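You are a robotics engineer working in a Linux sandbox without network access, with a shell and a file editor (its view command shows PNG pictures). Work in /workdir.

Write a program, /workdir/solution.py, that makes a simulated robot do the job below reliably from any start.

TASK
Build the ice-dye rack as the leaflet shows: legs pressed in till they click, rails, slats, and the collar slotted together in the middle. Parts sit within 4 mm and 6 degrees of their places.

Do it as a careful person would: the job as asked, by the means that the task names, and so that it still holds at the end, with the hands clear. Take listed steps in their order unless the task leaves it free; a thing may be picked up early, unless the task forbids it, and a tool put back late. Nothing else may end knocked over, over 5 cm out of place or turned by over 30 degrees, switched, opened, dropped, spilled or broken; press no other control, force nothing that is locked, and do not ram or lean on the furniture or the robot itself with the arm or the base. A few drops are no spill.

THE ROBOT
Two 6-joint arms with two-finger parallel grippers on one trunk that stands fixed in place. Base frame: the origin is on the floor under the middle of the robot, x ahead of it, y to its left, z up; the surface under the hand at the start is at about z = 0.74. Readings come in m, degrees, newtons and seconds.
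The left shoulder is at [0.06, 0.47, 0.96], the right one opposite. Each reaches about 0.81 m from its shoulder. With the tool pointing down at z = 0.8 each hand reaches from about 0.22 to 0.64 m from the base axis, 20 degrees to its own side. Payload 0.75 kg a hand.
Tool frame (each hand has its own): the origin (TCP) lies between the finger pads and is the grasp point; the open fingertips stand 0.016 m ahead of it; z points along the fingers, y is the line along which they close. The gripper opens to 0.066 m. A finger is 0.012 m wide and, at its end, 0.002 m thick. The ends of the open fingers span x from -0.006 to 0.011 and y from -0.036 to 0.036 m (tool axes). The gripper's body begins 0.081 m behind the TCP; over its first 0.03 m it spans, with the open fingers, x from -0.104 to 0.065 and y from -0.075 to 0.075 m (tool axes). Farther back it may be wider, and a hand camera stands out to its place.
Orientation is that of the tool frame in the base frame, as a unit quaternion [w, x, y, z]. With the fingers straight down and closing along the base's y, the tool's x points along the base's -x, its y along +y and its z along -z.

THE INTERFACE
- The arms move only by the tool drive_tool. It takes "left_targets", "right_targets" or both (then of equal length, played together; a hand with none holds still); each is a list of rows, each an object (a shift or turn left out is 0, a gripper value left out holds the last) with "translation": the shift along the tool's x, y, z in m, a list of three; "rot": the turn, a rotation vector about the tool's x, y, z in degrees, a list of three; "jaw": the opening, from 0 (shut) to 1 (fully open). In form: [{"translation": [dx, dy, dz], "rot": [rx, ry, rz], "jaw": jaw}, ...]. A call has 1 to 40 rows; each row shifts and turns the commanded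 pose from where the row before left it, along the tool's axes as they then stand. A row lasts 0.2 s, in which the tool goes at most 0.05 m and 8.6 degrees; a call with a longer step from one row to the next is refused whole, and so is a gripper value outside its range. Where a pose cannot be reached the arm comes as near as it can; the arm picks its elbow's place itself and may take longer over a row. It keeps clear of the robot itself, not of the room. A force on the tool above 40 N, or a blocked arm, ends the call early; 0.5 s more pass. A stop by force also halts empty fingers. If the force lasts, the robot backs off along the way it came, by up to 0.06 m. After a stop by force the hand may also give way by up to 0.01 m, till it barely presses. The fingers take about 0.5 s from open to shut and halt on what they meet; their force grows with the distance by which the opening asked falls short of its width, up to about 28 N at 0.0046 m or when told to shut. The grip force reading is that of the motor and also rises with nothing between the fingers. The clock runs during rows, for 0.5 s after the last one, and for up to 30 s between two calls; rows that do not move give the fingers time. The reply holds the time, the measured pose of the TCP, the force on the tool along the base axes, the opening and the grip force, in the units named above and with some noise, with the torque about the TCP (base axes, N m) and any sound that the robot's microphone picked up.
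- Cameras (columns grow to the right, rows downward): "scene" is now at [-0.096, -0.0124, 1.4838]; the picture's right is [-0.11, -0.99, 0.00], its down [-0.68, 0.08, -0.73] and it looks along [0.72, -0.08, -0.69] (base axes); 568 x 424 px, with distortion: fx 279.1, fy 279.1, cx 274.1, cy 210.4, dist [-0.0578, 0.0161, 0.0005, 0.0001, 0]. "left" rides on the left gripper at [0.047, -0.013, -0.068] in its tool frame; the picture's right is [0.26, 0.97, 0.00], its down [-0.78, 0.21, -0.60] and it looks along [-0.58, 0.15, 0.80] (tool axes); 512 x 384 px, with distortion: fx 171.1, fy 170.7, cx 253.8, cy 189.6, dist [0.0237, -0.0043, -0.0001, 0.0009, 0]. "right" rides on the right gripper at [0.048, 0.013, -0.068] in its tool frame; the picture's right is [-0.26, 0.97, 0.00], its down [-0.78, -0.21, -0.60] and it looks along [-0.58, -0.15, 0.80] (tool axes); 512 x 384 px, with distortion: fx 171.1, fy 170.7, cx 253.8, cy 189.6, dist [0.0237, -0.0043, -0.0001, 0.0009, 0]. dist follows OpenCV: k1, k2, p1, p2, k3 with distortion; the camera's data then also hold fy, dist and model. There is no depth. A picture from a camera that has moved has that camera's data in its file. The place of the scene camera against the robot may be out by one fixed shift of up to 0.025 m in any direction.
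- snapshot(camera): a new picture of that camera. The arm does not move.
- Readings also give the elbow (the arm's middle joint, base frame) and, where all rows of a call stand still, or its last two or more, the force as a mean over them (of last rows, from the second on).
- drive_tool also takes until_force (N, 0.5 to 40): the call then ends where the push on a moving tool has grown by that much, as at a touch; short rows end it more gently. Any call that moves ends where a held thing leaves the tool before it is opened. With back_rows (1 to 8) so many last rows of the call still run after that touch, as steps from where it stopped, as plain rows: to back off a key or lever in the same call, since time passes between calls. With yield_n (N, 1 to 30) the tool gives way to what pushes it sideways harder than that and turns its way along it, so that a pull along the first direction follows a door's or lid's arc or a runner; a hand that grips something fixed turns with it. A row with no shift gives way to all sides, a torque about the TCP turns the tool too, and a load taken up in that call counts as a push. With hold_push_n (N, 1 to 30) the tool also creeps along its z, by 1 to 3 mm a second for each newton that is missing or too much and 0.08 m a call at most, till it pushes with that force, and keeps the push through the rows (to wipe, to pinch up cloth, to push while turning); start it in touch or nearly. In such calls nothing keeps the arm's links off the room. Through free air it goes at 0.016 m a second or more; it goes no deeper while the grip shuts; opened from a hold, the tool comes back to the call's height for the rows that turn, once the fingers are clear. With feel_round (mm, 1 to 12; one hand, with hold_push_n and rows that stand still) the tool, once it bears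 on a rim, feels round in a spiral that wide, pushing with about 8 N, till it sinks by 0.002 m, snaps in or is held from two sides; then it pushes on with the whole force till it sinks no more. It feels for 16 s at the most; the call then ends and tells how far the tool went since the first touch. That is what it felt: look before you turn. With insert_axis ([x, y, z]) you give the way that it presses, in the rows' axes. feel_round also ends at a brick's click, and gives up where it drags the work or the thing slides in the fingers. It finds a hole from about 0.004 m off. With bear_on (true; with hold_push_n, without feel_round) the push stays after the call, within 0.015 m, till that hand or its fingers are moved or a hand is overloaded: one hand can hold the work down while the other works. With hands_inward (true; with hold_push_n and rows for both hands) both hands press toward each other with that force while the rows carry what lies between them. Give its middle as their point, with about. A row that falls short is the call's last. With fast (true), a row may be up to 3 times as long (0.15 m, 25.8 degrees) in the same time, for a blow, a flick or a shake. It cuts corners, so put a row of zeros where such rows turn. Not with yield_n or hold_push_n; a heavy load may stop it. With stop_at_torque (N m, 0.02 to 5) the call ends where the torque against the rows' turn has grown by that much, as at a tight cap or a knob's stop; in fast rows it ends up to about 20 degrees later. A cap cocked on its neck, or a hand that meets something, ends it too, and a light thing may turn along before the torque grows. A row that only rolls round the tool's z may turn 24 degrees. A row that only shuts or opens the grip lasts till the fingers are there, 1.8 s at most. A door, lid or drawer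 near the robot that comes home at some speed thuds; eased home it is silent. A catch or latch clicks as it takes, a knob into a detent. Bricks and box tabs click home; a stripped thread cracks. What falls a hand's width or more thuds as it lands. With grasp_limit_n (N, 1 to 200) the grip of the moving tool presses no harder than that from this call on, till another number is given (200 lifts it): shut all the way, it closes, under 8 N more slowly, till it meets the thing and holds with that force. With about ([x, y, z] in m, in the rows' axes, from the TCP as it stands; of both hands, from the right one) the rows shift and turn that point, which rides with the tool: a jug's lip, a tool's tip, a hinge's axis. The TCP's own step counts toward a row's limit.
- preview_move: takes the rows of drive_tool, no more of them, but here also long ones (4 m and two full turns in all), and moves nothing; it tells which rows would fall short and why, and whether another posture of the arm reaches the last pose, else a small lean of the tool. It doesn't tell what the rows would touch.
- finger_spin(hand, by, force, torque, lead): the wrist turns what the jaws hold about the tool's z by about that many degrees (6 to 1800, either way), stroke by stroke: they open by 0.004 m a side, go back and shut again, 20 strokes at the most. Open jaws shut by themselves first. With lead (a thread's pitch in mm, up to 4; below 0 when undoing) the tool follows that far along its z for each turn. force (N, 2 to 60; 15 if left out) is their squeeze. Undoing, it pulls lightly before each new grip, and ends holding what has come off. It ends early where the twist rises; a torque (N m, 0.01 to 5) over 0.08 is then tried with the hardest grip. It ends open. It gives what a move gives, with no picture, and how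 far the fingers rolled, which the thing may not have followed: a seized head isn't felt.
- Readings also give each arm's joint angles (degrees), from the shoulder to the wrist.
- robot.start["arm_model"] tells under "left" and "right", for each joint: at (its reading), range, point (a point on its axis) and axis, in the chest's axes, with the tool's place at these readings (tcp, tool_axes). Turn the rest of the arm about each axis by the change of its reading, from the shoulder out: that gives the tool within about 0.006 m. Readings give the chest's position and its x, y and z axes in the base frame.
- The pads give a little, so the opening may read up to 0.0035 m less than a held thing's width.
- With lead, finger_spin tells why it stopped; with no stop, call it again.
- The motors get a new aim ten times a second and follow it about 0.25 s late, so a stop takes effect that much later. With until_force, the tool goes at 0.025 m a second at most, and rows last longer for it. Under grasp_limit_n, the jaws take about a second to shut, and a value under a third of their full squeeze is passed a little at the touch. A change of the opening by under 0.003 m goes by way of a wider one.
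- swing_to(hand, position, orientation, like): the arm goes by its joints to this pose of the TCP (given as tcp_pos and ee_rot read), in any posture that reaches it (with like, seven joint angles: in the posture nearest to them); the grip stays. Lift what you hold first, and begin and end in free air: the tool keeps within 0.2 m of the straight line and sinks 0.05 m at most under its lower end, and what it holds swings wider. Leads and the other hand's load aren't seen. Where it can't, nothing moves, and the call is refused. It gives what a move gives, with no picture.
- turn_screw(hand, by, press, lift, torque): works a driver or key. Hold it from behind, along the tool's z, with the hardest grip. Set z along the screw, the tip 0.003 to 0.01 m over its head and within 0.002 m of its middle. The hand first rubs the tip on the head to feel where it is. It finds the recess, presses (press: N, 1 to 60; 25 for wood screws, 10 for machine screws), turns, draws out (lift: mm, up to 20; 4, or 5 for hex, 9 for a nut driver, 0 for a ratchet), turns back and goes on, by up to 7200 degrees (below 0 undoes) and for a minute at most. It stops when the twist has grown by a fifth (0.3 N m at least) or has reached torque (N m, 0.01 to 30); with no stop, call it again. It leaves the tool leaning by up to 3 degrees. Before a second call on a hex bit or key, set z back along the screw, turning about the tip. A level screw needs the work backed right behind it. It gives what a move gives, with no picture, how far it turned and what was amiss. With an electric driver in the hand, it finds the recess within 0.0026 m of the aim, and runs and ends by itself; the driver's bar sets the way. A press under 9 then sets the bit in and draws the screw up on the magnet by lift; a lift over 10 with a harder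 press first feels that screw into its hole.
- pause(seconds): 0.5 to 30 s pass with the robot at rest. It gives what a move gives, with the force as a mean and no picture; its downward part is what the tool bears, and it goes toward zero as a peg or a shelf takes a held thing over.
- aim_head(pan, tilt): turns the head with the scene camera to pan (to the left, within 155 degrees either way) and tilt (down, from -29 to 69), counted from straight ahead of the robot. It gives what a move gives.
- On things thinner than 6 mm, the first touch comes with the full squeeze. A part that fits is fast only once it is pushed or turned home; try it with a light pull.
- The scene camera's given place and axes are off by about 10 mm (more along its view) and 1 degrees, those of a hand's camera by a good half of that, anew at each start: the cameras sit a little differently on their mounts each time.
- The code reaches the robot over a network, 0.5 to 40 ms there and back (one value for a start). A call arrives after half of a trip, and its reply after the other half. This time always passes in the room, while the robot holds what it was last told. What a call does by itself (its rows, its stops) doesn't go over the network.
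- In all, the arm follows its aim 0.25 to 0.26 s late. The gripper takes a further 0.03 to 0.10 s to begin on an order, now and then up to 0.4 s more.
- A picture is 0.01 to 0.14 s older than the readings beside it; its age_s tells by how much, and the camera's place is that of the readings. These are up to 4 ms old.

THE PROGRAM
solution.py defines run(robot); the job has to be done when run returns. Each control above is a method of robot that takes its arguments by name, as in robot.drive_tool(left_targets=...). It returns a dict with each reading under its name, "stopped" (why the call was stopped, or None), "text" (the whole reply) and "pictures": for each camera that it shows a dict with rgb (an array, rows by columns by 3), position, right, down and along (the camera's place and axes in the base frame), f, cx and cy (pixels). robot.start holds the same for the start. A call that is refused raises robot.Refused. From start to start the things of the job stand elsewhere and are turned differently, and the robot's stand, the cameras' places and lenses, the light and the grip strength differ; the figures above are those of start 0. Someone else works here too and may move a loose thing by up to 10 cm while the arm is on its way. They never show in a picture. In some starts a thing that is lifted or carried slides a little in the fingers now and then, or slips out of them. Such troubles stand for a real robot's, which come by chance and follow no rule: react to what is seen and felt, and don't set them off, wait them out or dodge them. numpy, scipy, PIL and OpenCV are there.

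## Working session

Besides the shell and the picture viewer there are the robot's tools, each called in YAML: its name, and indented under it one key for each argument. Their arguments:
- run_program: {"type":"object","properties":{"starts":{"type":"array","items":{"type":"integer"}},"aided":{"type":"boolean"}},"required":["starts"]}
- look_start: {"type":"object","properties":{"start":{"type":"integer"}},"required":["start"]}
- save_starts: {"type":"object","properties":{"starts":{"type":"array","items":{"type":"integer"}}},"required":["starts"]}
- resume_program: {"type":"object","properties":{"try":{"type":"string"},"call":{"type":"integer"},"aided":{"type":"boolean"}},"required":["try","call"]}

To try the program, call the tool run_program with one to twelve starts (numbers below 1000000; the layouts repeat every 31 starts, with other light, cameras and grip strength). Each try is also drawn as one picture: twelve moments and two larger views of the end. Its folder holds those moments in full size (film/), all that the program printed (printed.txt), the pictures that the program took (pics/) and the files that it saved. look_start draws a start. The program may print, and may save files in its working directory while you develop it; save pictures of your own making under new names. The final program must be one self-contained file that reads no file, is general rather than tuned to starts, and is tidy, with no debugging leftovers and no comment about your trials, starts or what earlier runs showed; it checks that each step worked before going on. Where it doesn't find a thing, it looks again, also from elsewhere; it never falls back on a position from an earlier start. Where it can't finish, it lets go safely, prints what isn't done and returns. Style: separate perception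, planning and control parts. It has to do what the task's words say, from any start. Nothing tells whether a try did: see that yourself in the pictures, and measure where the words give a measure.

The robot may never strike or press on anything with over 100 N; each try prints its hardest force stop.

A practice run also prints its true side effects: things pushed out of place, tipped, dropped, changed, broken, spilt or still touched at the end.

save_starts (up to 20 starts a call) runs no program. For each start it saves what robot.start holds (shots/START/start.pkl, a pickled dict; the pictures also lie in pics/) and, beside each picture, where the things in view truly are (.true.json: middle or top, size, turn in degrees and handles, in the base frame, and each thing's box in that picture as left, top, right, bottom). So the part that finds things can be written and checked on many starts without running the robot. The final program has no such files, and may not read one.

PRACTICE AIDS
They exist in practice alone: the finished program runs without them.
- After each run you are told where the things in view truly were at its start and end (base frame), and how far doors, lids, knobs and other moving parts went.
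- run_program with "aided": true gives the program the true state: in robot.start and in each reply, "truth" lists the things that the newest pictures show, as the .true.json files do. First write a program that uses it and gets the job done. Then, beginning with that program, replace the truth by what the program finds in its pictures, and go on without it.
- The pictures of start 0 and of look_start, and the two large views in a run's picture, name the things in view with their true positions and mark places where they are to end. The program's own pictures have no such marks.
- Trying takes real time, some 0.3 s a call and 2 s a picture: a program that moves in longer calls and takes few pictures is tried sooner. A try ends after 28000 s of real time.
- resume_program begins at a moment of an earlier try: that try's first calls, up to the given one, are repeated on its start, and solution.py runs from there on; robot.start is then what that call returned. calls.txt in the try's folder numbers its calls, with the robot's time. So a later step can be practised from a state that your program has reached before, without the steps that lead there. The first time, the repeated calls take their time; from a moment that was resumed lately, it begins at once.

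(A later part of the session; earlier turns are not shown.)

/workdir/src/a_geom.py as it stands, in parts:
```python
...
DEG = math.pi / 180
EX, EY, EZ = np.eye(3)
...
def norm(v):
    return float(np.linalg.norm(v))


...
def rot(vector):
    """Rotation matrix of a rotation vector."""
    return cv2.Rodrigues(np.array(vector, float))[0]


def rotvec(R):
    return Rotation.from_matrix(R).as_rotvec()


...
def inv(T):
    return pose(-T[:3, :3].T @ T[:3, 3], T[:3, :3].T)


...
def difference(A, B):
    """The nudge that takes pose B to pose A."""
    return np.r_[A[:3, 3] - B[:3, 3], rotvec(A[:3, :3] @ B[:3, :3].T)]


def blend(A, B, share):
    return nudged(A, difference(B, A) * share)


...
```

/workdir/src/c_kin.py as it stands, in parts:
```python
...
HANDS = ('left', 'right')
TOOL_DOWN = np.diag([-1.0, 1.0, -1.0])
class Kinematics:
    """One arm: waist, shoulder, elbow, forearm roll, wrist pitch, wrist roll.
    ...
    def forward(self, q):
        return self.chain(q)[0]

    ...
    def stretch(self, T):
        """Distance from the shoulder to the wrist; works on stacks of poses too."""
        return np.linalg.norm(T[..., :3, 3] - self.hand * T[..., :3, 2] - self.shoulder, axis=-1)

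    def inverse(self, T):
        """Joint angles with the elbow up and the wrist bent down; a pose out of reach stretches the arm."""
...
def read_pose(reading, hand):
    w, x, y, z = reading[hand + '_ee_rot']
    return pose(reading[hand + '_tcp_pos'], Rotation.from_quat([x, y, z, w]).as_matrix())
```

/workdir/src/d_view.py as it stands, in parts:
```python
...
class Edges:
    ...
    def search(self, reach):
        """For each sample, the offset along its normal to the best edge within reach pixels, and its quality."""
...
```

```bash
cd /workdir && cat src/d_view.py src/xlib.py tmp/off.py solution.py
```

```text
# ======================================================================================
# Perception, part 1: one picture
# ======================================================================================
GAMMA = 2.2


def ramp(value, low, high):
    return np.clip((value - low) / (high - low), 0, 1)


def sample(image, uv):
    """Bilinear look-up of an image at pixel positions of any leading shape."""
    flat = np.asarray(uv, np.float32).reshape(-1, 2)
    rows = -(-max(len(flat), 1) // 1024)
    grid = np.zeros((rows * 1024, 2), np.float32)
    grid[:len(flat)] = flat
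    values = cv2.remap(image, grid.reshape(rows, 1024, 2), None, cv2.INTER_LINEAR, borderMode=cv2.BORDER_REPLICATE)
    return values.reshape((-1,) + image.shape[2:])[:len(flat)].reshape(np.shape(uv)[:-1] + image.shape[2:])


class Picture:
    """A camera picture with its lens, and maps of how well each pixel matches the parts' colours."""

    def __init__(self, data):
        self.rgb = np.asarray(data['rgb'], np.float32)
        self.height, self.width = self.rgb.shape[:2]
        self.focal = np.array([data['f'], data.get('fy', data['f'])])
        self.centre = np.array([data['cx'], data['cy']])
        self.dist = np.array(data.get('dist', np.zeros(5)), float)
        axes = np.array([data['right'], data['down'], data['along']]).T
        self.given = pose(data['position'], Rotation.from_matrix(axes).as_matrix())
        self.smooth = cv2.GaussianBlur(self.rgb, (0, 0), 0.6)
        self.light = cv2.GaussianBlur((self.rgb / 255) ** GAMMA, (0, 0), 0.6)
        self.maps, self.slopes = self._colour_maps(), {}

    def _colour_maps(self):
        logs = np.log(self.smooth + 10)
        coarse = logs[::4, ::4].reshape(-1, 3)
        tint = coarse - coarse[:, 1:2]
        plain = (coarse[:, 1] > math.log(70)) & (coarse.max(1) < math.log(255)) & (np.abs(tint).max(1) < 0.6)
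        plain &= (tint[:, 0] > -0.1) & (tint[:, 2] < 0.1)
        if plain.sum() > 200:
            warmth = tint[:, 0] - tint[:, 2]
            logs = logs - np.median(tint[plain & (warmth <= np.percentile(warmth[plain], 45))], 0).astype(np.float32)
        r, g, b = np.moveaxis(logs, 2, 0)
        self.level = np.ascontiguousarray((r + g + b) / 3)
        self.neutral = ramp(np.maximum(np.maximum(r, g), b) - np.minimum(np.minimum(r, g), b), 0.42, 0.2)
        return {'green': ramp(g - np.maximum(r, b), 0.08, 0.3) * ramp(b - r, 0.42, 0.25),
                'blue': ramp(b - np.maximum(r, g), 0.1, 0.4),
                'orange': ramp(r - g, 0.2, 0.45) * ramp(r - b, 0.4, 0.7)}

    def project(self, points):
        """Pixels of points given in the camera's frame."""
        xy = points[..., :2] / np.maximum(points[..., 2:], 1e-3)
        x, y = xy[..., 0], xy[..., 1]
        r2 = np.minimum(x * x + y * y, 4.0)
        k1, k2, p1, p2, k3 = self.dist
        radial = 1 + r2 * (k1 + r2 * (k2 + r2 * k3))
        bent = np.stack([x * radial + 2 * p1 * x * y + p2 * (r2 + 2 * x * x),
                         y * radial + 2 * p2 * x * y + p1 * (r2 + 2 * y * y)], -1)
        return bent * self.focal + self.centre

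    def rays(self, uv):
        """Directions in the camera's frame, with z = 1, through pixels."""
        points = np.concatenate([(uv - self.centre) / self.focal, np.ones(np.shape(uv)[:-1] + (1,))], -1)
        for _ in range(5):
            points[..., :2] += (uv - self.project(points)) / self.focal
        return points

    def inside(self, uv, margin=4):
        return ((uv[..., 0] > margin) & (uv[..., 0] < self.width - 1 - margin)
                & (uv[..., 1] > margin) & (uv[..., 1] < self.height - 1 - margin))

    def slope(self, colour, blur):
        """A saturated gradient field that points into things of that colour (or toward the brighter side)."""
        key = (colour if colour in self.maps else 'level', blur)
        if key not in self.slopes:
            soft = cv2.GaussianBlur(self.maps.get(colour, self.level), (0, 0), blur)
            field = np.dstack([cv2.Sobel(soft, cv2.CV_32F, *order, scale=1 / 8) for order in ((1, 0), (0, 1))])
            knee = (0.12 if colour in self.maps else 0.07) / math.hypot(blur, 0.9)
            self.slopes[key] = field / (np.linalg.norm(field, axis=2, keepdims=True) + np.float32(knee))
        return self.slopes[key]


class Edges:
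    """The edge samples of one shape as a picture should show them."""

    def __init__(self, picture, shape, T, blockers=(), cover=None, spacing=1.5):
        """T is the shape's pose in the camera's frame; blockers are (shape, pose) pairs; cover masks the fingers."""
        self.picture, self.shape = picture, shape
        eye = inv(T)[:3, 3]
        table = shape.outline(eye)
        points = apply(T, table[:, :3])
        uv = picture.project(points)
        step = picture.project(points + table[:, 3:6] @ T[:3, :3].T) - uv
        length = np.linalg.norm(step, axis=1)
        normal = unit(step)[:, ::-1] * (1, -1)

        def across(vectors):
            return ((picture.project(points + 0.1 * vectors @ T[:3, :3].T) - uv) * normal).sum(1) * 10

        normal *= np.where(across(table[:, 6:9] * MM) > 0, -1, 1)[:, None]
        rim, near, far = table[:, 9] > 0, np.abs(across(table[:, 11:14])), np.abs(across(table[:, 14:17]))
        keep = (points[:, 2] > 0.02) & (rim | (np.minimum(near, far) > 2.5))
        ticks = np.floor(np.cumsum(np.where(keep, np.minimum(length, spacing), 0)) / spacing + 0.5)
        keep &= np.diff(ticks, prepend=0) > 0
        keep[keep] = ~shape.hides(eye, table[keep, :3])
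        self.possible = int((keep & rim).sum())
        keep &= picture.inside(uv)
        if cover is not None:
            keep[keep] = ~cover[uv[keep, 1].astype(int), uv[keep, 0].astype(int)]
        for other, placed in blockers:
            if keep.any():
                back = inv(placed)
                keep[keep] = ~other.hides(back[:3, 3], apply(back, points[keep]))
        self.local, self.uv, self.normal, self.rim = table[keep, :3], uv[keep], normal[keep], rim[keep]
        self.weight = table[keep, 10] * np.maximum(length[keep], spacing) / 1.5
        self.count = len(self.uv)

    def subset(self, rows):
        part = copy.copy(self)
        for name in ('local', 'uv', 'normal', 'rim', 'weight'):
            setattr(part, name, getattr(self, name)[rows])
        part.count = len(part.uv)
        return part

    def search(self, reach):
        """For each sample, the offset along its normal to the best edge within reach pixels, and its quality."""
        picture, colour = self.picture, self.shape.colour
        steps = np.arange(-2 * reach - 5, 2 * reach + 6) * 0.5
        line = self.uv[:, None] + self.normal[:, None] * steps[:, None]
        side = self.normal[:, None, ::-1] * (0.8, -0.8)
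        profile = (sample(picture.smooth, line - side) + sample(picture.smooth, line + side)) / 2
        change = profile[:, 2:] - profile[:, :-2]
        strength = np.linalg.norm(change, axis=2)[:, 3:-3]
        inner, outer = profile[:, :-10], profile[:, 10:]
        left, here, right = strength[:, :-2], strength[:, 1:-1], strength[:, 2:]
        noise = 2.0 + 0.02 * profile[:, 5:-5].mean(2)
        quality = here ** 2 / (here ** 2 + noise ** 2 * 2) * (here >= left) * (here > right)
        rim = self.rim[:, None]
        if colour in picture.maps:
            member = sample(picture.maps[colour], line)
            a, b = np.maximum(member[:, 1:-9], member[:, :-10]), member[:, 10:]
            quality *= np.where(rim, a * (1 - 0.7 * b), 0.6 * a * b)
        else:
            contrast = np.log((inner.mean(2) + 10) / (outer.mean(2) + 10))
            if colour == 'dark':
                quality *= np.where(rim, ramp(contrast, -0.05, -0.4), 0.3 * ramp(np.abs(contrast), 0.5, 0.3))
            else:
                plain = sample(picture.neutral, line)[:, :-10]
                quality *= plain * np.where(rim, 0.6 + 0.4 * ramp(contrast, -0.1, 0.1), 0.8)
        offsets = steps[5:-5]
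        best = (quality * np.exp(-0.5 * (offsets / (0.8 * reach)) ** 2)).argmax(1)
        rows = np.arange(self.count)
        return self.pinpoint(offsets[best]), quality[rows, best]

    def pinpoint(self, offsets):
        """Refines edge offsets in linear light, where blur doesn't favour the brighter side."""
        steps = np.arange(-5, 6) * 0.5
        line = self.uv[:, None] + self.normal[:, None] * (offsets[:, None] + steps)[..., None]
        side = self.normal[:, None, ::-1] * (0.8, -0.8)
        profile = sample(self.picture.light, line - side) + sample(self.picture.light, line + side)
        change = profile[:, 2:] - profile[:, :-2]
        rise = (change * unit(change[:, 3:6].sum(1))[:, None]).sum(2)
        peak = rise[:, 2:-2].argmax(1) + 2
        rows = np.arange(self.count)
        l, c, r = rise[rows, peak - 2], rise[rows, peak], rise[rows, peak + 2]
        return offsets + steps[peak + 1] + (0.5 * (l - r) / np.minimum(l - 2 * c + r, -1e-6)).clip(-0.5, 0.5)

    def gradient(self, points):
        """How each sample's offset along its normal changes with its position in the camera's frame."""
        pull = self.normal * self.picture.focal / points[:, 2:]
        return np.c_[pull, -(pull * points[:, :2]).sum(1) / points[:, 2]]

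    def agreement(self, uv, blur):
        """Per sample, how well the picture shows its edge at the pixels uv (any number of trials)."""
        along = -(sample(self.picture.slope(self.shape.colour, blur), uv) * self.normal.astype(np.float32)).sum(-1)
        if self.shape.colour == 'dark':
            along = -along
        elif self.shape.colour in ('white', 'pan'):
            along = np.maximum(along, -0.6 * along)
        return np.where(self.rim, along, 0) * self.picture.inside(uv, 1)


def square_root(covariance):
    values, vectors = np.linalg.eigh(covariance)
    return vectors * np.sqrt(values.clip(0, None))


def image_motion(picture, camera, points, pivot):
    """Pixel motion (N, 2, 6) of points (camera frame) per nudge about pivot, given in the camera's parent frame."""
    depth = points[:, 2]
    rows = np.zeros((len(points), 2, 3))
    rows[:, 0, 0], rows[:, 1, 1] = picture.focal[0] / depth, picture.focal[1] / depth
    rows[:, :, 2] = -picture.focal * points[:, :2] / depth[:, None] ** 2
    rows = rows @ camera[:3, :3].T
    return np.concatenate([rows, cross((apply(camera, points) - pivot)[:, None], rows)], 2)


def best_overlay(edge_sets, motions, root, rng, trials=1500):
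    """The likeliest displacement (a draw from root @ normal) that lays the silhouettes onto the picture's edges."""
    total = sum(e.rim.sum() for e in edge_sets)
    picks = [np.flatnonzero(e.rim)[::max(1, round(min(total / 260, e.rim.sum() / 25)))] for e in edge_sets]
    modes = [m[p] @ root for m, p in zip(motions, picks)]
    stacked = np.concatenate(modes).reshape(-1, root.shape[1])
    if len(stacked) < 16:
        return np.zeros(len(root))
    _, size, basis = np.linalg.svd(stacked / math.sqrt(len(stacked) / 2), full_matrices=False)
    if size[0] < 0.8:
        return np.zeros(len(root))
    modes = [(m @ basis.T).astype(np.float32) for m in modes]
    parts = [e.subset(p) for e, p in zip(edge_sets, picks)]
    worth = sum(e.weight.clip(0, 1).sum() for e in parts)
    draws = rng.normal(size=(int(trials * min(1, size[0] * size[1] / 30 + 0.15)), len(size))) * 1.3
    draws[:, 3:] *= 0.3
    draws[0] = 0
    for blur, spread in ((3.0, 2.0), (2.0, 1.2), (1.2, 0.6), (1.0, 0.3), (0.8, 0)):
        score = -0.004 * (draws ** 2).sum(1)
        for e, m in zip(parts, modes):
            uv = e.uv.astype(np.float32) + (draws.astype(np.float32) @ m.reshape(-1, len(size)).T).reshape(len(draws), -1, 2)
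            score += e.agreement(uv, blur) @ e.weight.clip(0, 1) / worth
        best = draws[np.argsort(-score)[:int(4 + 10 * spread)]]
        noise = rng.normal(size=(300 // len(best), len(best), len(size))) * np.minimum(spread / (size + 1e-9), 0.6)
        noise[0] = 0
        draws = (best + noise).reshape(-1, len(size))
    return root @ basis.T @ best[0]
import numpy as np, time, os, sys, pickle
from scipy.spatial.transform import Rotation as Rot
def q2R(q): return Rot.from_quat([q[1],q[2],q[3],q[0]]).as_matrix()
def rz(d): return Rot.from_euler('z',d,degrees=True).as_matrix()
def ry(d): return Rot.from_euler('y',d,degrees=True).as_matrix()
def rx(d): return Rot.from_euler('x',d,degrees=True).as_matrix()
DOWN=np.diag([-1.,1,-1])
def down(yaw=0,pitch=0): return rz(yaw)@ry(-pitch)@DOWN
CAM={'left':(np.array([0.047,-0.013,-0.068]),np.array([-0.58,0.15,0.80])),'right':(np.array([0.048,0.013,-0.068]),np.array([-0.58,-0.15,0.80]))}
def wrist_dist(h,p,R):
    return np.linalg.norm(np.array(p)-0.1997*R[:,2]-np.array([0.06,0.47 if h=='left' else -0.47,0.96]))
class A:
    def __init__(s,robot):
        s.r=robot; s.last=robot.start; s.cmd={h:s.pose(h) for h in('left','right')}; s.log=[]
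        s.log.append(('start',{k:v for k,v in robot.start.items()}))
    def pose(s,h): return np.array(s.last[h+'_tcp_pos']),q2R(s.last[h+'_ee_rot'])
    def rows(s,h,p,R,jaw=None,step=0.04):
        p0,R0=s.cmd[h]; p=np.array(p,float)
        rv=Rot.from_matrix(R0.T@R).as_rotvec()
        n=int(max(1,np.ceil(np.linalg.norm(p-p0)/step),np.ceil(np.degrees(np.linalg.norm(rv))/8)))
        rows=[]; Rc=R0
        for i in range(n):
            row={'translation':list(Rc.T@(p-p0)/n),'rot':list(np.degrees(rv)/n)}
            if jaw is not None: row['jaw']=jaw
            rows.append(row); Rc=Rc@Rot.from_rotvec(rv/n).as_matrix()
        s.cmd[h]=(p,R)
        return rows
    def send(s,h,rows,tag='',quiet=False,**kw):
        t=time.time()
        s.last=s.r.drive_tool(**{h+'_targets':rows},**kw)
        p1,R1=s.pose(h); p,R=s.cmd[h]
        s.log.append(('move',h,p,R,{k:v for k,v in s.last.items() if k!='truth'}))
        if not quiet: print(tag,h[0],p.round(3),'err',((p1-p)*1000).round(1),np.degrees(Rot.from_matrix(R1@R.T).as_rotvec()).round(1),s.last['stopped'] or '','F',s.last[h+'_ft_force'],'t',s.last['t'],'real %.1f'%(time.time()-t))
    def go(s,h,p,R,jaw=None,wait=2,step=0.04,tag='',quiet=False,**kw):
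        if wrist_dist(h,p,R)>0.6: print('unreachable',h,np.round(p,3),wrist_dist(h,p,R)); return False
        s.send(h,s.rows(h,p,R,jaw,step)+[{}]*wait,tag,quiet,**kw); return True
    def snap(s,c,tag=''):
        t=time.time(); r=s.r.snapshot(camera=c)
        s.log.append(('snap',c,tag,r['pictures'][c],{k:v for k,v in s.last.items() if k not in('truth','pictures')},r.get('truth'),dict(s.cmd)))
        s.snapt=time.time()-t
        return r
    def save(s): pickle.dump(s.log,open('log.pkl','wb'))
    def view(s,h,target,yaw,pitch,d,tag='',up=0.25,safe=0.9,jaw=None):
        R=down(yaw,pitch); c,al=CAM[h]; dirn=al+up*np.array([0.78,0,0.6]); dirn/=np.linalg.norm(dirn)
        p=np.array(target)-R@(c+dirn*d)
        if p[2]<0.825: p=p-R@dirn*((0.825-p[2])/-(R@dirn)[2])
        if wrist_dist(h,p,R)>0.595: print('skip',tag); return
        p0,R0=s.cmd[h]
        rows=s.rows(h,[p0[0],p0[1],max(p0[2],0.86)],R0,jaw)+s.rows(h,[p[0],p[1],max(p[2],0.86)],R)+s.rows(h,p,R,step=0.02)+[{}]*2
        s.send(h,rows,tag); s.snap(h,tag)
import os; os.environ['OMP_NUM_THREADS']=os.environ['OPENBLAS_NUM_THREADS']='1'
import resource; resource.setrlimit(resource.RLIMIT_DATA,(1400<<20,1400<<20))
import sys,pickle,json,time
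for f in ('a_geom','b_shapes','c_kin','d_view'): exec(open(f'/workdir/src/{f}.py').read())
np.set_printoptions(precision=2,suppress=True,linewidth=200)
MAKE={'pan':make_pan,'rail':make_rail,'slat':make_slat,'leg':make_leg,
 'long':lambda slot_at=66.,**k:make_wall('blue',180,slot_at,True,**k),'short':lambda slot_at=46.,**k:make_wall('orange',136,slot_at,False,**k)}
KIND={'drip pan':'pan','notched rail':'rail','rack slat':'slat','rack leg':'leg','long collar wall':'long','short collar wall':'short'}
def truth_objs(tr):
    out=[]
    for t in tr:
        if t['name'] not in KIND: continue
        k=KIND[t['name']]; T=flat_pose(*t['centre'],(t['yaw']+(90 if k=='slat' else 0))*DEG)
        out.append([k,T,t['tilt']])
    return out
def draw(pic,items,flip=True,scale=2,box=None):
    im=cv2.resize(pic.rgb.astype(np.uint8)[:,:,::-1],None,fx=scale,fy=scale,interpolation=cv2.INTER_CUBIC).copy()
    for uv,col in items:
        for u in uv: cv2.circle(im,(int(round((u[0]+0.5)*scale*16-8)),int(round((u[1]+0.5)*scale*16-8))),10,col,-1,cv2.LINE_AA,4)
    if box: im=im[box[1]*scale:box[3]*scale,box[0]*scale:box[2]*scale]
    return im[::-1,::-1].copy() if flip else im
def grid(ims,cols,out='/workdir/tmp/a.png'):
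    ims=list(ims); h=max(i.shape[0] for i in ims); w=max(i.shape[1] for i in ims)
    ims=[np.pad(i,((0,h-i.shape[0]),(0,w-i.shape[1]),(0,0))) for i in ims]
    while len(ims)%cols: ims.append(ims[0]*0)
    cv2.imwrite(out,np.vstack([np.hstack(ims[i:i+cols]) for i in range(0,len(ims),cols)]))
def darkcover(pic):
    m=(pic.smooth.max(2)<62).astype(np.uint8)
    n,lab,st,_=cv2.connectedComponentsWithStats(cv2.morphologyEx(m,cv2.MORPH_OPEN,np.ones((5,5))))
    big=[i for i in range(1,n) if st[i,4]>6000]
    return cv2.dilate(np.isin(lab,big).astype(np.uint8),np.ones((9,9)))>0
import numpy as np, time, os, sys, pickle
from scipy.spatial.transform import Rotation as Rot
def q2R(q): return Rot.from_quat([q[1],q[2],q[3],q[0]]).as_matrix()
def rz(d): return Rot.from_euler('z',d,degrees=True).as_matrix()
def ry(d): return Rot.from_euler('y',d,degrees=True).as_matrix()
def rx(d): return Rot.from_euler('x',d,degrees=True).as_matrix()
DOWN=np.diag([-1.,1,-1])
def down(yaw=0,pitch=0): return rz(yaw)@ry(-pitch)@DOWN
CAM={'left':(np.array([0.047,-0.013,-0.068]),np.array([-0.58,0.15,0.80])),'right':(np.array([0.048,0.013,-0.068]),np.array([-0.58,-0.15,0.80]))}
def wrist_dist(h,p,R):
    return np.linalg.norm(np.array(p)-0.1997*R[:,2]-np.array([0.06,0.47 if h=='left' else -0.47,0.96]))
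class A:
    def __init__(s,robot):
        s.r=robot; s.last=robot.start; s.cmd={h:s.pose(h) for h in('left','right')}; s.log=[]
        s.log.append(('start',{k:v for k,v in robot.start.items()}))
    def pose(s,h): return np.array(s.last[h+'_tcp_pos']),q2R(s.last[h+'_ee_rot'])
    def rows(s,h,p,R,jaw=None,step=0.04):
        p0,R0=s.cmd[h]; p=np.array(p,float)
        rv=Rot.from_matrix(R0.T@R).as_rotvec()
        n=int(max(1,np.ceil(np.linalg.norm(p-p0)/step),np.ceil(np.degrees(np.linalg.norm(rv))/8)))
        rows=[]; Rc=R0
        for i in range(n):
            row={'translation':list(Rc.T@(p-p0)/n),'rot':list(np.degrees(rv)/n)}
            if jaw is not None: row['jaw']=jaw
            rows.append(row); Rc=Rc@Rot.from_rotvec(rv/n).as_matrix()
        s.cmd[h]=(p,R)
        return rows
    def send(s,h,rows,tag='',quiet=False,**kw):
        t=time.time()
        s.last=s.r.drive_tool(**{h+'_targets':rows},**kw)
        p1,R1=s.pose(h); p,R=s.cmd[h]
        s.log.append(('move',h,p,R,{k:v for k,v in s.last.items() if k!='truth'}))
        if not quiet: print(tag,h[0],p.round(3),'err',((p1-p)*1000).round(1),np.degrees(Rot.from_matrix(R1@R.T).as_rotvec()).round(1),s.last['stopped'] or '','F',s.last[h+'_ft_force'],'t',s.last['t'],'real %.1f'%(time.time()-t))
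    def go(s,h,p,R,jaw=None,wait=2,step=0.04,tag='',quiet=False,**kw):
        if wrist_dist(h,p,R)>0.6: print('unreachable',h,np.round(p,3),wrist_dist(h,p,R)); return False
        s.send(h,s.rows(h,p,R,jaw,step)+[{}]*wait,tag,quiet,**kw); return True
    def snap(s,c,tag=''):
        t=time.time(); r=s.r.snapshot(camera=c)
        s.log.append(('snap',c,tag,r['pictures'][c],{k:v for k,v in s.last.items() if k not in('truth','pictures')},r.get('truth'),dict(s.cmd)))
        s.snapt=time.time()-t
        return r
    def save(s): pickle.dump(s.log,open('log.pkl','wb'))
    def view(s,h,target,yaw,pitch,d,tag='',up=0.25,safe=0.9,jaw=None):
        R=down(yaw,pitch); c,al=CAM[h]; dirn=al+up*np.array([0.78,0,0.6]); dirn/=np.linalg.norm(dirn)
        p=np.array(target)-R@(c+dirn*d)
        if p[2]<0.825: p=p-R@dirn*((0.825-p[2])/-(R@dirn)[2])
        if wrist_dist(h,p,R)>0.595: print('skip',tag); return
        p0,R0=s.cmd[h]
        rows=s.rows(h,[p0[0],p0[1],max(p0[2],0.86)],R0,jaw)+s.rows(h,[p[0],p[1],max(p[2],0.86)],R)+s.rows(h,p,R,step=0.02)+[{}]*2
        s.send(h,rows,tag); s.snap(h,tag)
def run(robot):
    a=A(robot)
    for pan,tilt in((70,35),(130,35),(-80,35)):
        a.last=robot.aim_head(pan=pan,tilt=tilt); a.snap('scene')
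    a.last=robot.aim_head(pan=90,tilt=35)
    a.go('left',[0.3,0.42,1.0],down()); a.snap('scene')
    a.save()
```

```bash
cd /workdir && cat tmp/ba.py tmp/em2.py tmp/fing.py; head -60 tmp/table.txt
```

```text
exec(open('/workdir/tmp/off.py').read())
import inspect
from scipy.spatial import cKDTree
rng=np.random.default_rng(0)
def params0():
    P={k:{n:p.default for n,p in inspect.signature(MAKE[k]).parameters.items() if isinstance(p.default,float)} for k in MAKE}
    for k in('long','short'): P[k].update({n:p.default for n,p in inspect.signature(make_wall).parameters.items() if isinstance(p.default,float)})
    return P
class BA:
    def __init__(s,run,cams=('left','right'),P=None):
        L=pickle.load(open(f'/workdir/runs/{run}/log.pkl','rb')); s.start=L[0][1]
        s.S=[e for e in L if e[0]=='snap' and e[1] in cams]; s.objs=truth_objs(s.start['truth'])
        for o in s.objs:
            if o[2]==90: o[1]=o[1]@pose(R=rot(EX*-90*DEG))
        s.obj0=[o[1].copy() for o in s.objs]
        s.P=P or params0(); s.P0=copy.deepcopy(s.P); s.build()
        s.pics=[Picture(e[3]) for e in s.S]; s.cov=[darkcover(p) for p in s.pics]; s.cam=[p.given.copy() for p in s.pics]
        s.bias={k:0. for k in MAKE}
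    def build(s):
        s.SH={k:m(**{n:v+1e-4 for n,v in s.P[k].items()}) for k,m in MAKE.items()}
        s.DS={k:{n:MAKE[k](**{a:v+1e-4+(1e-4 if a==n else 0) for a,v in s.P[k].items()}) for n in s.P[k]} for k in MAKE}
    def edges(s,i,block=True):
        C=inv(s.cam[i]); out=[]; al=[(s.SH[o[0]],C@o[1]) for o in s.objs]
        for j,o in enumerate(s.objs):
            if np.linalg.norm(al[j][1][:3,3])>0.55: continue
            e=Edges(s.pics[i],*al[j],blockers=[a for a,b in zip(al,s.objs) if b is not o and norm(b[1][:3,3]-o[1][:3,3])<0.25] if block else (),cover=s.cov[i])
            if e.count>10: out.append((j,e))
        return out
    def coarse(s):
        for i in range(len(s.pics)):
            for sc in (1,0.3):
                E=s.edges(i,False); C=inv(s.cam[i])
                if not E: continue
                M=[-image_motion(s.pics[i],s.cam[i],apply(C@s.objs[j][1],e.local),s.cam[i][:3,3]) for j,e in E]
                s.cam[i]=nudged(s.cam[i],best_overlay([e for _,e in E],M,sc*np.diag([.006]*3+[2.5*DEG]*3),rng,4000))
            s.pics[i].slopes={}
    def step(s,reach,shape=False,sig=0.6):
        nc,no=len(s.pics),len(s.objs); names=[(k,n) for k in MAKE for n in s.P[k]]; ks=list(MAKE)
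        N=6*nc+6*no+len(names)+len(ks); H=np.zeros((N,N)); g=np.zeros(N); s.stat=[]
        def prior(a,d,sg): H[a:a+len(d),a:a+len(d)]+=np.diag(1/np.array(sg)**2); g[a:a+len(d)]+=np.array(d)/np.array(sg)**2
        for i in range(nc):
            prior(6*i,difference(s.pics[i].given,s.cam[i]),[.02]*3+[.1]*3); C=inv(s.cam[i]); rs=[]
            for j,e in s.edges(i):
                k,T,_=s.objs[j]; X=apply(C@T,e.local); r,q=e.search(reach); r=r-s.bias[k]*e.rim
                a=e.gradient(X)@s.cam[i][:3,:3].T; Xw=apply(T,e.local)
                J=[-a,-cross(Xw-s.cam[i][:3,3],a),a,cross(Xw-T[:3,3],a),e.rim[:,None]*1.]
                idx=list(range(6*i,6*i+6))+list(range(6*nc+6*j,6*nc+6*j+6))+[N-len(ks)+ks.index(k)]
                if shape:
                    eye=inv(C@T)[:3,3]; t0=s.SH[k].outline(eye)[:,:3]; ii=cKDTree(t0).query(e.local)[1]
                    for n in s.P[k]:
                        t1=s.DS[k][n].outline(eye)[:,:3]
                        if len(t1)!=len(t0): continue
                        J.append((((t1-t0)[ii]/1e-4@T[:3,:3].T)*a).sum(1)[:,None]); idx.append(6*nc+6*no+names.index((k,n)))
                J=np.hstack(J); w=e.weight*q/(1+(r/sig)**2)**2/1.0
                H[np.ix_(idx,idx)]+=J.T@(J*w[:,None]); g[idx]+=J.T@(w*r); rs.append(np.abs(r)[q>0.3])
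            rs=np.concatenate(rs) if rs else np.ones(1); s.stat.append((len(rs),round(float(np.median(rs)),2)))
        for j,o in enumerate(s.objs): prior(6*nc+6*j,difference(s.obj0[j],o[1]),[.0004,.0004,.0002]+([.002,.002,.008] if o[2] in(0,90) else [.1]*3))
        for m,(k,n) in enumerate(names): prior(6*nc+6*no+m,[s.P0[k][n]-s.P[k][n]],[2.])
        for m,k in enumerate(ks): prior(N-len(ks)+m,[-s.bias[k]],[.1])
        d=np.linalg.solve(H,g); s.sd=np.sqrt(np.diag(np.linalg.inv(H)))
        for i in range(nc): s.cam[i]=nudged(s.cam[i],d[6*i:6*i+6])
        for j in range(no): s.objs[j][1]=nudged(s.objs[j][1],d[6*nc+6*j:6*nc+6*j+6])
        for m,k in enumerate(ks): s.bias[k]+=d[N-len(ks)+m]
        if shape:
            for m,(k,n) in enumerate(names): s.P[k][n]+=d[6*nc+6*no+m]
            s.build()
        s.names=names; s.psd=s.sd[6*nc+6*no:]
    def show(s,ids,cols=2,boxes=None,scale=2):
        ims=[]
        for n,i in enumerate(ids):
            it=[]
            for j,e in s.edges(i): it+= [(e.uv[e.rim],(0,0,255)),(e.uv[~e.rim],(0,255,255))]
            ims.append(draw(s.pics[i],it,scale=scale,box=boxes and boxes[n]))
        grid(ims,cols)
if __name__=='__main__':
    b=BA('005_start13'); t=time.time(); b.coarse(); print(time.time()-t)
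    for reach,shape,sig in[(6,False,3),(5,False,2),(4,True,2),(4,True,2),(4,True,1.5),(3,True,1.2),(3,True,1),(3,True,1),(2,True,.7),(2,True,.7),(2,True,.7),(2,True,.7)]: b.step(reach,shape,sig)
    print(b.stat); print({k:round(float(v),2) for k,v in b.bias.items()})
    for k in MAKE: print(k,' '.join(f'{n}={b.P[k][n]:.2f}({b.psd[b.names.index((k,n))]:.2f})' for n in b.P[k]))
    for i in range(len(b.pics)):
        d=difference(b.cam[i],b.pics[i].given); print(i,b.S[i][1][0],d[:3]*1000,d[3:]/DEG)
    b.show([14,8,6,13],2,[(160,40,400,200),(60,0,420,240),(60,0,420,240),(160,40,400,200)],3)
    pickle.dump((b.cam,b.objs,b.P),open('tmp/ba13.pkl','wb'))
exec(open('/workdir/tmp/em.py').read().split('for run in')[0])
from scipy.optimize import least_squares
for run in ('006_start3','006_start4','006_start9'):
    L=pickle.load(open(f'runs/{run}/log.pkl','rb')); st=L[0][1]
    S=[e for e in L if e[0]=='snap']; cam,objs,P,stat,sd=pickle.load(open(f'tmp/ba_{run}.pkl','rb'))
    for h in HANDS:
        K=Kinematics(st,h); D=[]
        for e,c,s_,sdv in zip(S,cam,stat,sd):
            if e[1]!=h or s_[1]>0.3: continue
            p=e[3]; G=pose(p['position'],Rotation.from_matrix(np.array([p['right'],p['down'],p['along']]).T).as_matrix())
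            T=read_pose(e[4],h); D.append((K.inverse(T),T,G,c))
        E0=inv(D[0][1])@D[0][2]
        W=np.array([1/.001]*3+[1/(0.2*DEG)]*3); print(run,h)
        for src,use in (('tcp',''),('tcp','g'),('tcp','gL'),('tcp','gLx'),('cam','g'),('cam','gL'),('cam','gLx')):
            Q=[d[0] if src=='tcp' else K.inverse(d[2]@inv(E0)) for d in D]; Gr=[grav(K,q) for q in Q]
            def f(x):
                K2=copy.copy(K)
                if 'L' in use: K2.upper+=x[18]; K2.fore+=x[19]; K2.hand+=x[20]
                B=nudged(pose(K.shoulder),x[21:27])@pose(-K.shoulder) if 'x' in use else np.eye(4)
                r=[difference(d[3],B@K2.forward(q+x[:6]+('g' in use)*x[12:18]*g)@nudged(E0,x[6:12]))*W for d,q,g in zip(D,Q,Gr)]
                return np.r_[np.ravel(r),x/np.r_[[.03]*6,[.006]*3,[.01]*3,[.02]*6,[.003]*3,[.003]*3,[.01]*3]*0.3]
            o=least_squares(f,np.zeros(27),x_scale=0.01); x=o.x; r=(o.fun[:6*len(D)].reshape(-1,6)/W)
            print('  ',src,use,r.std(0)[:3]*1e3,r.std(0)[3:]/DEG,*((x[:6]/DEG,x[6:9]*1e3,x[9:12]/DEG,x[12:18]/DEG,x[18:21]*1e3) if (src,use)==('tcp','gL') else (x[21:24]*1e3,x[24:]/DEG) if (src,use)==('tcp','gLx') else ()))
exec(open('/workdir/tmp/off.py').read())
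rng=np.random.default_rng(0)
# lines of the +y finger (inner face at y=0 when gap=0): (x,y) at z=16 and at z=-30
P=dict(fx0=-6.,fy0=0.,fx1=-13.,fy1=2., nx0=6.,ny0=0.,nx1=17.,ny1=2., ox0=6.,oy0=2.,ox1=17.,oy1=15.,gx0=-6.,gy0=2.,gx1=-13.,gy1=15.,tip=16.)
def verts(P):
    return np.array([[(P[k+'x0'],P[k+'y0'],P['tip']) for k in 'fnog'],[(P[k+'x1'],P[k+'y1'],-30) for k in 'fnog']])
def make(P,side):
    sh=Shape('dark',(40,40,60)); V=verts(P)*[1,side,1]; c=V.mean((0,1))
    def nrm(a,b,d):
        n=unit(cross(b-a,d-a)); return n*np.sign(n@(a-c))
    N=[nrm((V[0,i]+V[0,(i+1)%4])/2,V[1,i],V[1,(i+1)%4]) for i in range(4)]
    for i in range(4):
        sh.line(V[0,i],V[1,i],N[i-1],N[i],EZ*0,EZ*0); sh.line(V[0,i],V[0,(i+1)%4],EZ,N[i],EZ*0,EZ*0)
    sh.hulls.append(V.reshape(-1,3)*MM); return sh.finish()
data=[]; keys=[]
def add(key,p,rd,h):
    if key not in keys: keys.append(key)
    pic=Picture(p); pic.maps={}; pic.neutral=None
    data.append([keys.index(key),pic,rd[h+'_finger_gap'],inv(read_pose(rd,h))@pic.given])
for run in ('006_start3','006_start4','006_start9','005_start13'):
    for e in pickle.load(open(f'runs/{run}/log.pkl','rb')):
        if e[0]=='snap' and e[2] in('jaw','open') and e[4][e[1]+'_finger_gap']>0.003: add((run,e[1]),e[3],e[4],e[1])
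for s in range(31):
    if s in(3,4,9,13): continue
    d=pickle.load(open(f'shots/{s}/start.pkl','rb'))
    for h in HANDS: add((s,h),d['pictures'][h],d,h)
mean={h:None for h in HANDS}
for h in HANDS:
    Es=[d[3] for d in data if keys[d[0]][1]==h]; mean[h]=nudged(Es[0],np.mean([difference(E,Es[0]) for E in Es],0))
E=[mean[k[1]].copy() for k in keys]
def edges(d,SH):
    C=inv(E[d[0]]); al=[(SH[s],C@pose((0,s*d[2]/2,0))) for s in(1,-1)]
    return [(s,Edges(d[1],*al[i],blockers=[al[1-i]])) for i,s in enumerate((1,-1))]
def coarse(SH,sc):
    for k in range(len(keys)):
        d=[d for d in data if d[0]==k][0]; es=edges(d,SH); C=inv(E[k])
        M=[-image_motion(d[1],E[k],apply(C,e.local+(0,s*d[2]/2,0)),E[k][:3,3]) for s,e in es]
        E[k]=nudged(E[k],best_overlay([e for _,e in es],M,sc*np.diag([.005]*3+[0.5*DEG]*3),rng,3000)); d[1].slopes={}
from scipy.spatial import cKDTree
names=list(P); P0=dict(P)
def step(reach,sig):
    SH={s:make(P,s) for s in(1,-1)}; DS={s:{n:make({**P,n:P[n]+1e-4},s) for n in names} for s in(1,-1)}
    N=6*len(keys)+len(names); H=np.zeros((N,N)); g=np.zeros(N); st=[]
    for d in data:
        k=d[0]; rs=[]
        for s,e in edges(d,SH):
            if not e.count: continue
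            X=e.local+(0,s*d[2]/2,0); a=e.gradient(apply(inv(E[k]),X))@E[k][:3,:3].T; r,q=e.search(reach)
            ii=cKDTree(SH[s].point).query(e.local)[1]
            J=np.hstack([-a,-cross(X-E[k][:3,3],a)]+[(((DS[s][n].point-SH[s].point)[ii]/1e-4)*a).sum(1)[:,None] for n in names])
            idx=list(range(6*k,6*k+6))+list(range(N-len(names),N)); w=e.weight*q/(1+(r/sig)**2)**2*e.rim
            H[np.ix_(idx,idx)]+=J.T@(J*w[:,None]); g[idx]+=J.T@(w*r); rs.append(np.abs(r))
        st.append(np.median(np.concatenate(rs)))
    for k in range(len(keys)):
        w=1/np.array([.005]*3+[.5*DEG]*3)**2; H[6*k:6*k+6,6*k:6*k+6]+=np.diag(w); g[6*k:6*k+6]+=w*difference(mean[keys[k][1]],E[k])
    for m,n in enumerate(names):
        w=1/(0.05 if n=='tip' else 0.5 if n[0]=='g' else 4.)**2; i=N-len(names)+m; H[i,i]+=w; g[i]+=w*(P0[n]-P[n])
    x=np.linalg.solve(H,g)
    for k in range(len(keys)): E[k]=nudged(E[k],x[6*k:6*k+6])
    for m,n in enumerate(names): P[n]+=x[N-len(names)+m]
    print(reach,np.percentile(st,[10,50,90,100]))
    return SH
SH={s:make(P,s) for s in(1,-1)}
for rep in range(2):
    coarse(SH,1/(1+rep))
    for reach,sig in((12,6),(10,4),(8,3),(5,2),(4,1.5)): SH=step(reach,sig)
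for reach,sig in((3,1),(2,.7),(2,.7)): SH=step(reach,sig)
print({k:round(float(v),2) for k,v in P.items()})
for h in HANDS:
    D=np.array([difference(E[k],mean[h]) for k in range(len(keys)) if keys[k][1]==h])*([1e3]*3+[1/DEG]*3); print(h,D.mean(0),D.std(0),np.abs(D).max(0))
for k in range(6): print(keys[k],difference(E[k],mean[keys[k][1]])*([1e3]*3+[1/DEG]*3))
pickle.dump((P,keys,E,mean),open('tmp/fing.pkl','wb'))
ims=[]
for i in(0,2,3,7,9,40):
    d=data[i]; im=draw(d[1],[(e.uv,(0,0,255)) for s,e in edges(d,SH)],box=(100,110,420,330)); ims.append((255*(im/255.)**0.6).astype(np.uint8))
grid(ims,3)
== start 0 L [0.3728, 0.1893, 0.9813] R [0.345, -0.0793, 1.0344] head [-6.4, 43.4] 16
   drip pan           [0.485, -0.026, 0.761] yaw   173 tilt   0 z [0.749, 0.773] 
   long collar wall   [0.349, -0.276, 0.769] yaw  -110 tilt   0 z [0.749, 0.789] 
   long collar wall   [0.54, -0.423, 0.767] yaw    99 tilt   4 z [0.74, 0.794] 
   notched rail       [0.367, 0.29, 0.76] yaw   -90 tilt   0 z [0.749, 0.771] 
   notched rail       [0.422, 0.29, 0.76] yaw   -90 tilt   0 z [0.749, 0.771] 
   rack leg           [0.309, -0.143, 0.772] yaw    94 tilt   0 z [0.74, 0.805] 
   rack leg           [0.412, -0.318, 0.781] yaw   144 tilt   0 z [0.749, 0.814] 
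   rack leg           [0.561, 0.151, 0.781] yaw   -79 tilt   0 z [0.749, 0.814] 
   rack leg           [0.619, 0.166, 0.781] yaw    78 tilt   0 z [0.749, 0.814] 
   rack slat          [0.306, 0.323, 0.746] yaw     0 tilt   0 z [0.74, 0.752] 
   rack slat          [0.557, 0.205, 0.761] yaw   -90 tilt   0 z [0.755, 0.767] 
   rack slat          [0.557, 0.25, 0.761] yaw   -90 tilt   0 z [0.755, 0.767] 
   rack slat          [0.569, 0.39, 0.761] yaw   -90 tilt   0 z [0.755, 0.767] 
   rack slat          [0.607, 0.301, 0.761] yaw   -98 tilt   4 z [0.749, 0.772] 
   short collar wall  [0.569, -0.274, 0.769] yaw   177 tilt   0 z [0.749, 0.789] 
   short collar wall  [0.708, -0.293, 0.749] yaw   -76 tilt 103 z [0.74, 0.759] 
== start 1 L [0.299, 0.4702, 1.037] R [0.3705, -0.2725, 0.9816] head [-14.0, 55.6] 16
   drip pan           [0.527, -0.135, 0.761] yaw   -90 tilt   0 z [0.749, 0.773] 
   long collar wall   [0.35, -0.3, 0.769] yaw    88 tilt   0 z [0.749, 0.789] 
   long collar wall   [0.468, -0.397, 0.769] yaw    -8 tilt   0 z [0.749, 0.789] 
   notched rail       [0.359, 0.106, 0.76] yaw  -106 tilt   0 z [0.749, 0.771] 
   notched rail       [0.422, 0.14, 0.76] yaw   -90 tilt   0 z [0.749, 0.771] 
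   rack leg           [0.381, -0.232, 0.781] yaw  -170 tilt   0 z [0.749, 0.814] 
   rack leg           [0.41, -0.354, 0.781] yaw    42 tilt   0 z [0.749, 0.814] 
   rack leg           [0.617, -0.532, 0.781] yaw  -179 tilt   0 z [0.749, 0.814] 
   rack leg           [0.656, -0.174, 0.781] yaw  -127 tilt   0 z [0.749, 0.814] 
   rack slat          [0.557, 0.055, 0.761] yaw   -90 tilt   0 z [0.755, 0.767] 
   rack slat          [0.557, 0.1, 0.761] yaw   -90 tilt   0 z [0.755, 0.767] 
   rack slat          [0.557, 0.145, 0.761] yaw   -90 tilt   0 z [0.755, 0.767] 
   rack slat          [0.557, 0.19, 0.761] yaw   -90 tilt   0 z [0.755, 0.767] 
   rack slat          [0.557, 0.235, 0.761] yaw   -90 tilt   0 z [0.755, 0.767] 
   short collar wall  [0.521, -0.527, 0.769] yaw   174 tilt   0 z [0.749, 0.789] 
   short collar wall  [0.652, -0.437, 0.769] yaw   162 tilt   0 z [0.749, 0.789] 
== start 2 L [0.3133, 0.1661, 1.0477] R [0.2778, -0.0832, 1.0532] head [3.7, 45.9] 16
   drip pan           [0.469, 0.048, 0.761] yaw   179 tilt   0 z [0.749, 0.773] 
   long collar wall   [0.357, -0.296, 0.769] yaw   109 tilt   0 z [0.749, 0.789] 
   long collar wall   [0.387, -0.164, 0.769] yaw    15 tilt   0 z [0.749, 0.789] 
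   notched rail       [0.36, 0.32, 0.76] yaw   -85 tilt   0 z [0.749, 0.771] 
   notched rail       [0.422, 0.34, 0.76] yaw   -90 tilt   0 z [0.749, 0.771] 
   rack leg           [0.409, -0.102, 0.781] yaw   159 tilt   0 z [0.749, 0.814] 
   rack leg           [0.567, -0.198, 0.781] yaw   167 tilt   0 z [0.749, 0.814] 
   rack leg           [0.664, -0.068, 0.781] yaw     9 tilt   0 z [0.749, 0.814] 
   rack leg           [0.709, -0.244, 0.749] yaw    87 tilt  90 z [0.736, 0.761] 
   rack slat          [0.319, 0.303, 0.746] yaw  -179 tilt   0 z [0.74, 0.752] 
   rack slat          [0.439, 0.49, 0.746] yaw   -86 tilt   0 z [0.74, 0.752] 
   rack slat          [0.557, 0.255, 0.761] yaw   -90 tilt   0 z [0.755, 0.767] 
   rack slat          [0.571, 0.321, 0.761] yaw   -81 tilt   0 z [0.755, 0.767] 
   rack slat          [0.585, 0.413, 0.759] yaw   120 tilt   3 z [0.749, 0.77] 
   short collar wall  [0.533, -0.391, 0.765] yaw    77 tilt   4 z [0.74, 0.79] 
   short collar wall  [0.568, -0.3, 0.769] yaw  -180 tilt   0 z [0.749, 0.789] 
== start 3 L [0.2841, 0.0588, 1.0654] R [0.3736, -0.1874, 0.9809] head [0.8, 41.6] 16
   drip pan           [0.477, -0.035, 0.761] yaw   -90 tilt   0 z [0.749, 0.773] 
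   long collar wall   [0.332, -0.011, 0.769] yaw    90 tilt   0 z [0.749, 0.789] 
   long collar wall   [0.363, -0.353, 0.769] yaw   -64 tilt   0 z [0.749, 0.789] 
   notched rail       [0.31, 0.287, 0.76] yaw    86 tilt   0 z [0.749, 0.771] 
   notched rail       [0.372, 0.24, 0.76] yaw   -90 tilt   0 z [0.749, 0.771] 
   rack leg           [0.292, 0.005, 0.781] yaw   145 tilt   0 z [0.749, 0.814] 
   rack leg           [0.341, -0.221, 0.781] yaw     4 tilt   0 z [0.749, 0.814] 
   rack leg           [0.546, -0.429, 0.781] yaw   169 tilt   0 z [0.749, 0.814] 
```

View /workdir/start0/pics/000_scene.png

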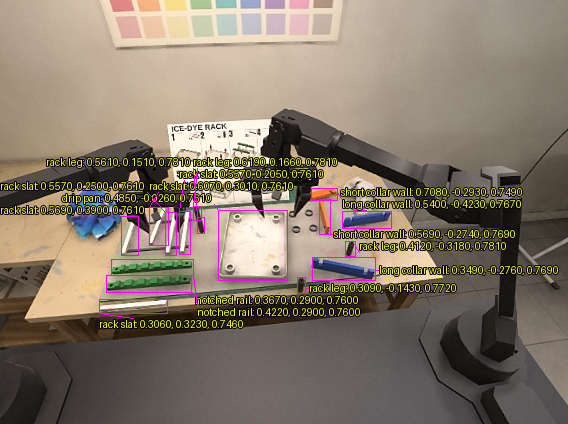

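```bash
cd /workdir && cat > src/xlib2.py <<'EOF'

import pickle, time
np.set_printoptions(precision=2,suppress=True,linewidth=200)
def tool(yaw=0,pitch=0): return rot(EZ*yaw*DEG)@rot(-EY*pitch*DEG)@TOOL_DOWN
class X:
    def __init__(s,robot):
        s.r=robot; s.last=robot.start; s.cmd={h:read_pose(s.last,h) for h in HANDS}; s.K={h:Kinematics(robot.start,h) for h in HANDS} if 'arm_model' in robot.start else None
        s.log=[('start',dict(robot.start))]
    def pose(s,h): return read_pose(s.last,h)
    def q(s,h): return s.K[h].inverse(s.pose(h))
    def rows(s,h,T,jaw=None,step=0.04,n=1):
        A=s.cmd[h]; d=difference(T,A); n=int(max(n,np.ceil(norm(d[:3])/step),np.ceil(norm(d[3:])/DEG/8))); rows=[]; P=A
        for i in range(n):
            N=blend(A,T,(i+1)/n); D=inv(P)@N; P=N
            row={'translation':[float(v) for v in D[:3,3]],'rot':[float(v) for v in rotvec(D[:3,:3])/DEG]}
            if jaw is not None: row['jaw']=jaw
            rows.append(row)
        s.cmd[h]=T; return rows
    def send(s,h,rows,tag=None,**kw):
        s.last=s.r.drive_tool(**{h+'_targets':rows},**kw)
        s.log.append(('move',h,s.cmd[h],tag,{k:v for k,v in s.last.items() if k!='truth'}))
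        if tag:
            d=difference(s.pose(h),s.cmd[h]); print(tag,h[0],s.pose(h)[:3,3]*1000,'err',d[:3]*1000,d[3:]/DEG,s.last['stopped'] or '','F',s.last[h+'_ft_force'],'gap',s.last[h+'_finger_gap'],'t',s.last['t'])
    def go(s,h,T,jaw=None,wait=1,step=0.04,tag=None,n=1,**kw):
        assert s.K[h].stretch(T)<0.604,s.K[h].stretch(T)
        s.send(h,s.rows(h,T,jaw,step,n)+[{}]*wait,tag,**kw)
    def snap(s,c,tag=''):
        r=s.r.snapshot(camera=c)
        s.log.append(('snap',c,tag,r['pictures'][c],{k:v for k,v in s.last.items() if k not in('truth','pictures')},r.get('truth'),dict(s.cmd)))
        return r
    def save(s): pickle.dump(s.log,open('log.pkl','wb'))
EOF
cat > tmp/e1.py <<'EOF'
def run(robot):
    x=X(robot); h='right'; K=x.K[h]
    x.go(h,pose((0.5,-0.12,0.9),tool(20,10)),tag='go')
    q0=K.inverse(x.cmd[h]); amp=np.array([0.5,1.6,1.0,0.7,0.7,0.7])*DEG
    out=[]
    for s in list(np.arange(0,1.5,0.06))+list(np.arange(1.5,-1.5,-0.06))+list(np.arange(-1.5,0.8,0.06)):
        x.go(h,K.forward(q0+amp*s),wait=0,tag=None); out.append(np.r_[0,x.last['t'],amp*s/DEG,(x.q(h)-q0)/DEG,x.last[h+'_ft_force']])
    # repeated approach with varied amounts
    rng=np.random.default_rng(0)
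    for k in range(30):
        a=rng.uniform(-1,1,6)*amp*0.5; sg=1 if k%2 else -1
        rows=x.rows(h,K.forward(q0+a-sg*amp*2.2),n=2)+[{}]+x.rows(h,K.forward(q0+a),n=[2,5,10][k%3])
        x.send(h,rows); out.append(np.r_[1+k%3+(10 if sg>0 else 20),x.last['t'],a/DEG,(x.q(h)-q0)/DEG,x.last[h+'_ft_force']])
        if k<6:
            x.send(h,[{}]*10); out.append(np.r_[5,x.last['t'],a/DEG,(x.q(h)-q0)/DEG,x.last[h+'_ft_force']])
    np.save('out.npy',np.array(out))
    # drag the pan
    pan=[t for t in robot.start['truth'] if t['name']=='drip pan'][0]['centre']
    p=np.array([pan[0]-0.03,pan[1]-0.02,0.85]); R=tool(40,20)
    x.go(h,pose(p,R),jaw=0,tag='above')
    p[2]=0.782; x.go(h,pose(p,R),step=0.01,tag='down'); x.snap(h)
    x.go(h,pose(p+(-0.19,0.0,0),R),step=0.01,tag='drag'); x.snap(h)
    x.go(h,pose(p+(-0.18,0.0,0.1),R),step=0.02,tag='up')
    x.save()
EOF
cat src/a_geom.py src/c_kin.py src/xlib2.py tmp/e1.py > solution.py
python3 - <<'EOF'
import re
t=open('/workdir/tmp/table.txt').read().split('== ')[1:]
for b in t:
    L=b.split('\n'); s=L[0].split()[1]
    p=[l for l in L if 'drip pan' in l][0]
    c=eval(re.search(r'\[.*?\]',p).group(0))
    near=[(l.split('[')[0].strip(),eval(re.search(r'\[.*?\]',l).group(0))[:2]) for l in L[1:] if '[' in l and 'pan' not in l]
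    fr=[(n.split()[0][:2]+n.split()[1][:2],q) for n,q in near if abs(q[1]-c[1])<0.16 and q[0]<c[0]]
    print(s,c[:2],re.search(r'yaw\s+(-?\d+)',p).group(1),'front:',fr)
EOF
```

```text
0 [0.485, -0.026] 173 front: [('rale', [0.309, -0.143])]
1 [0.527, -0.135] -90 front: [('rale', [0.381, -0.232])]
2 [0.469, 0.048] 179 front: [('rale', [0.409, -0.102])]
3 [0.477, -0.035] -90 front: [('loco', [0.332, -0.011]), ('rale', [0.292, 0.005])]
4 [0.551, -0.012] -87 front: [('rale', [0.405, -0.086])]
5 [0.464, -0.046] -101 front: [('loco', [0.317, -0.092]), ('rale', [0.281, -0.055])]
6 [0.528, -0.135] -90 front: [('rale', [0.309, -0.287]), ('rale', [0.311, -0.172])]
7 [0.516, -0.004] -87 front: [('nora', [0.348, 0.029])]
8 [0.477, -0.035] -90 front: [('nora', [0.303, -0.029])]
9 [0.477, -0.135] -90 front: [('rale', [0.298, -0.213]), ('rale', [0.328, -0.127])]
10 [0.439, -0.035] 2 front: [('loco', [0.398, -0.182])]
11 [0.478, -0.035] -90 front: [('rale', [0.326, -0.067])]
12 [0.527, -0.035] -90 front: [('shco', [0.383, -0.106])]
13 [0.464, -0.116] 174 front: [('rale', [0.265, -0.196]), ('rale', [0.29, -0.026])]
14 [0.408, -0.061] 167 front: []
15 [0.528, -0.085] -90 front: [('rale', [0.365, -0.207])]
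16 [0.527, 0.015] -90 front: [('loco', [0.362, -0.09])]
17 [0.527, 0.015] -90 front: [('nora', [0.362, 0.157]), ('rale', [0.366, -0.091])]
18 [0.577, -0.085] -90 front: [('rale', [0.428, -0.06])]
19 [0.528, -0.035] -90 front: []
20 [0.436, -0.068] -2 front: []
21 [0.441, -0.161] -5 front: []
22 [0.527, 0.015] -90 front: [('loco', [0.351, -0.044])]
23 [0.45, 0.066] -89 front: [('nora', [0.284, 0.144]), ('rale', [0.294, -0.055])]
24 [0.477, -0.035] -90 front: [('loco', [0.297, -0.194])]
25 [0.477, -0.085] -90 front: [('shco', [0.283, -0.189])]
26 [0.478, -0.035] -90 front: [('loco', [0.287, -0.144]), ('rale', [0.344, 0.008]), ('rale', [0.354, -0.098])]
27 [0.512, -0.065] -177 front: [('rale', [0.33, -0.099]), ('rale', [0.491, -0.202])]
28 [0.477, 0.015] -90 front: [('rale', [0.307, -0.075])]
29 [0.527, 0.015] -90 front: [('rale', [0.353, -0.056]), ('rale', [0.405, -0.018])]
30 [0.478, -0.035] -90 front: []
```

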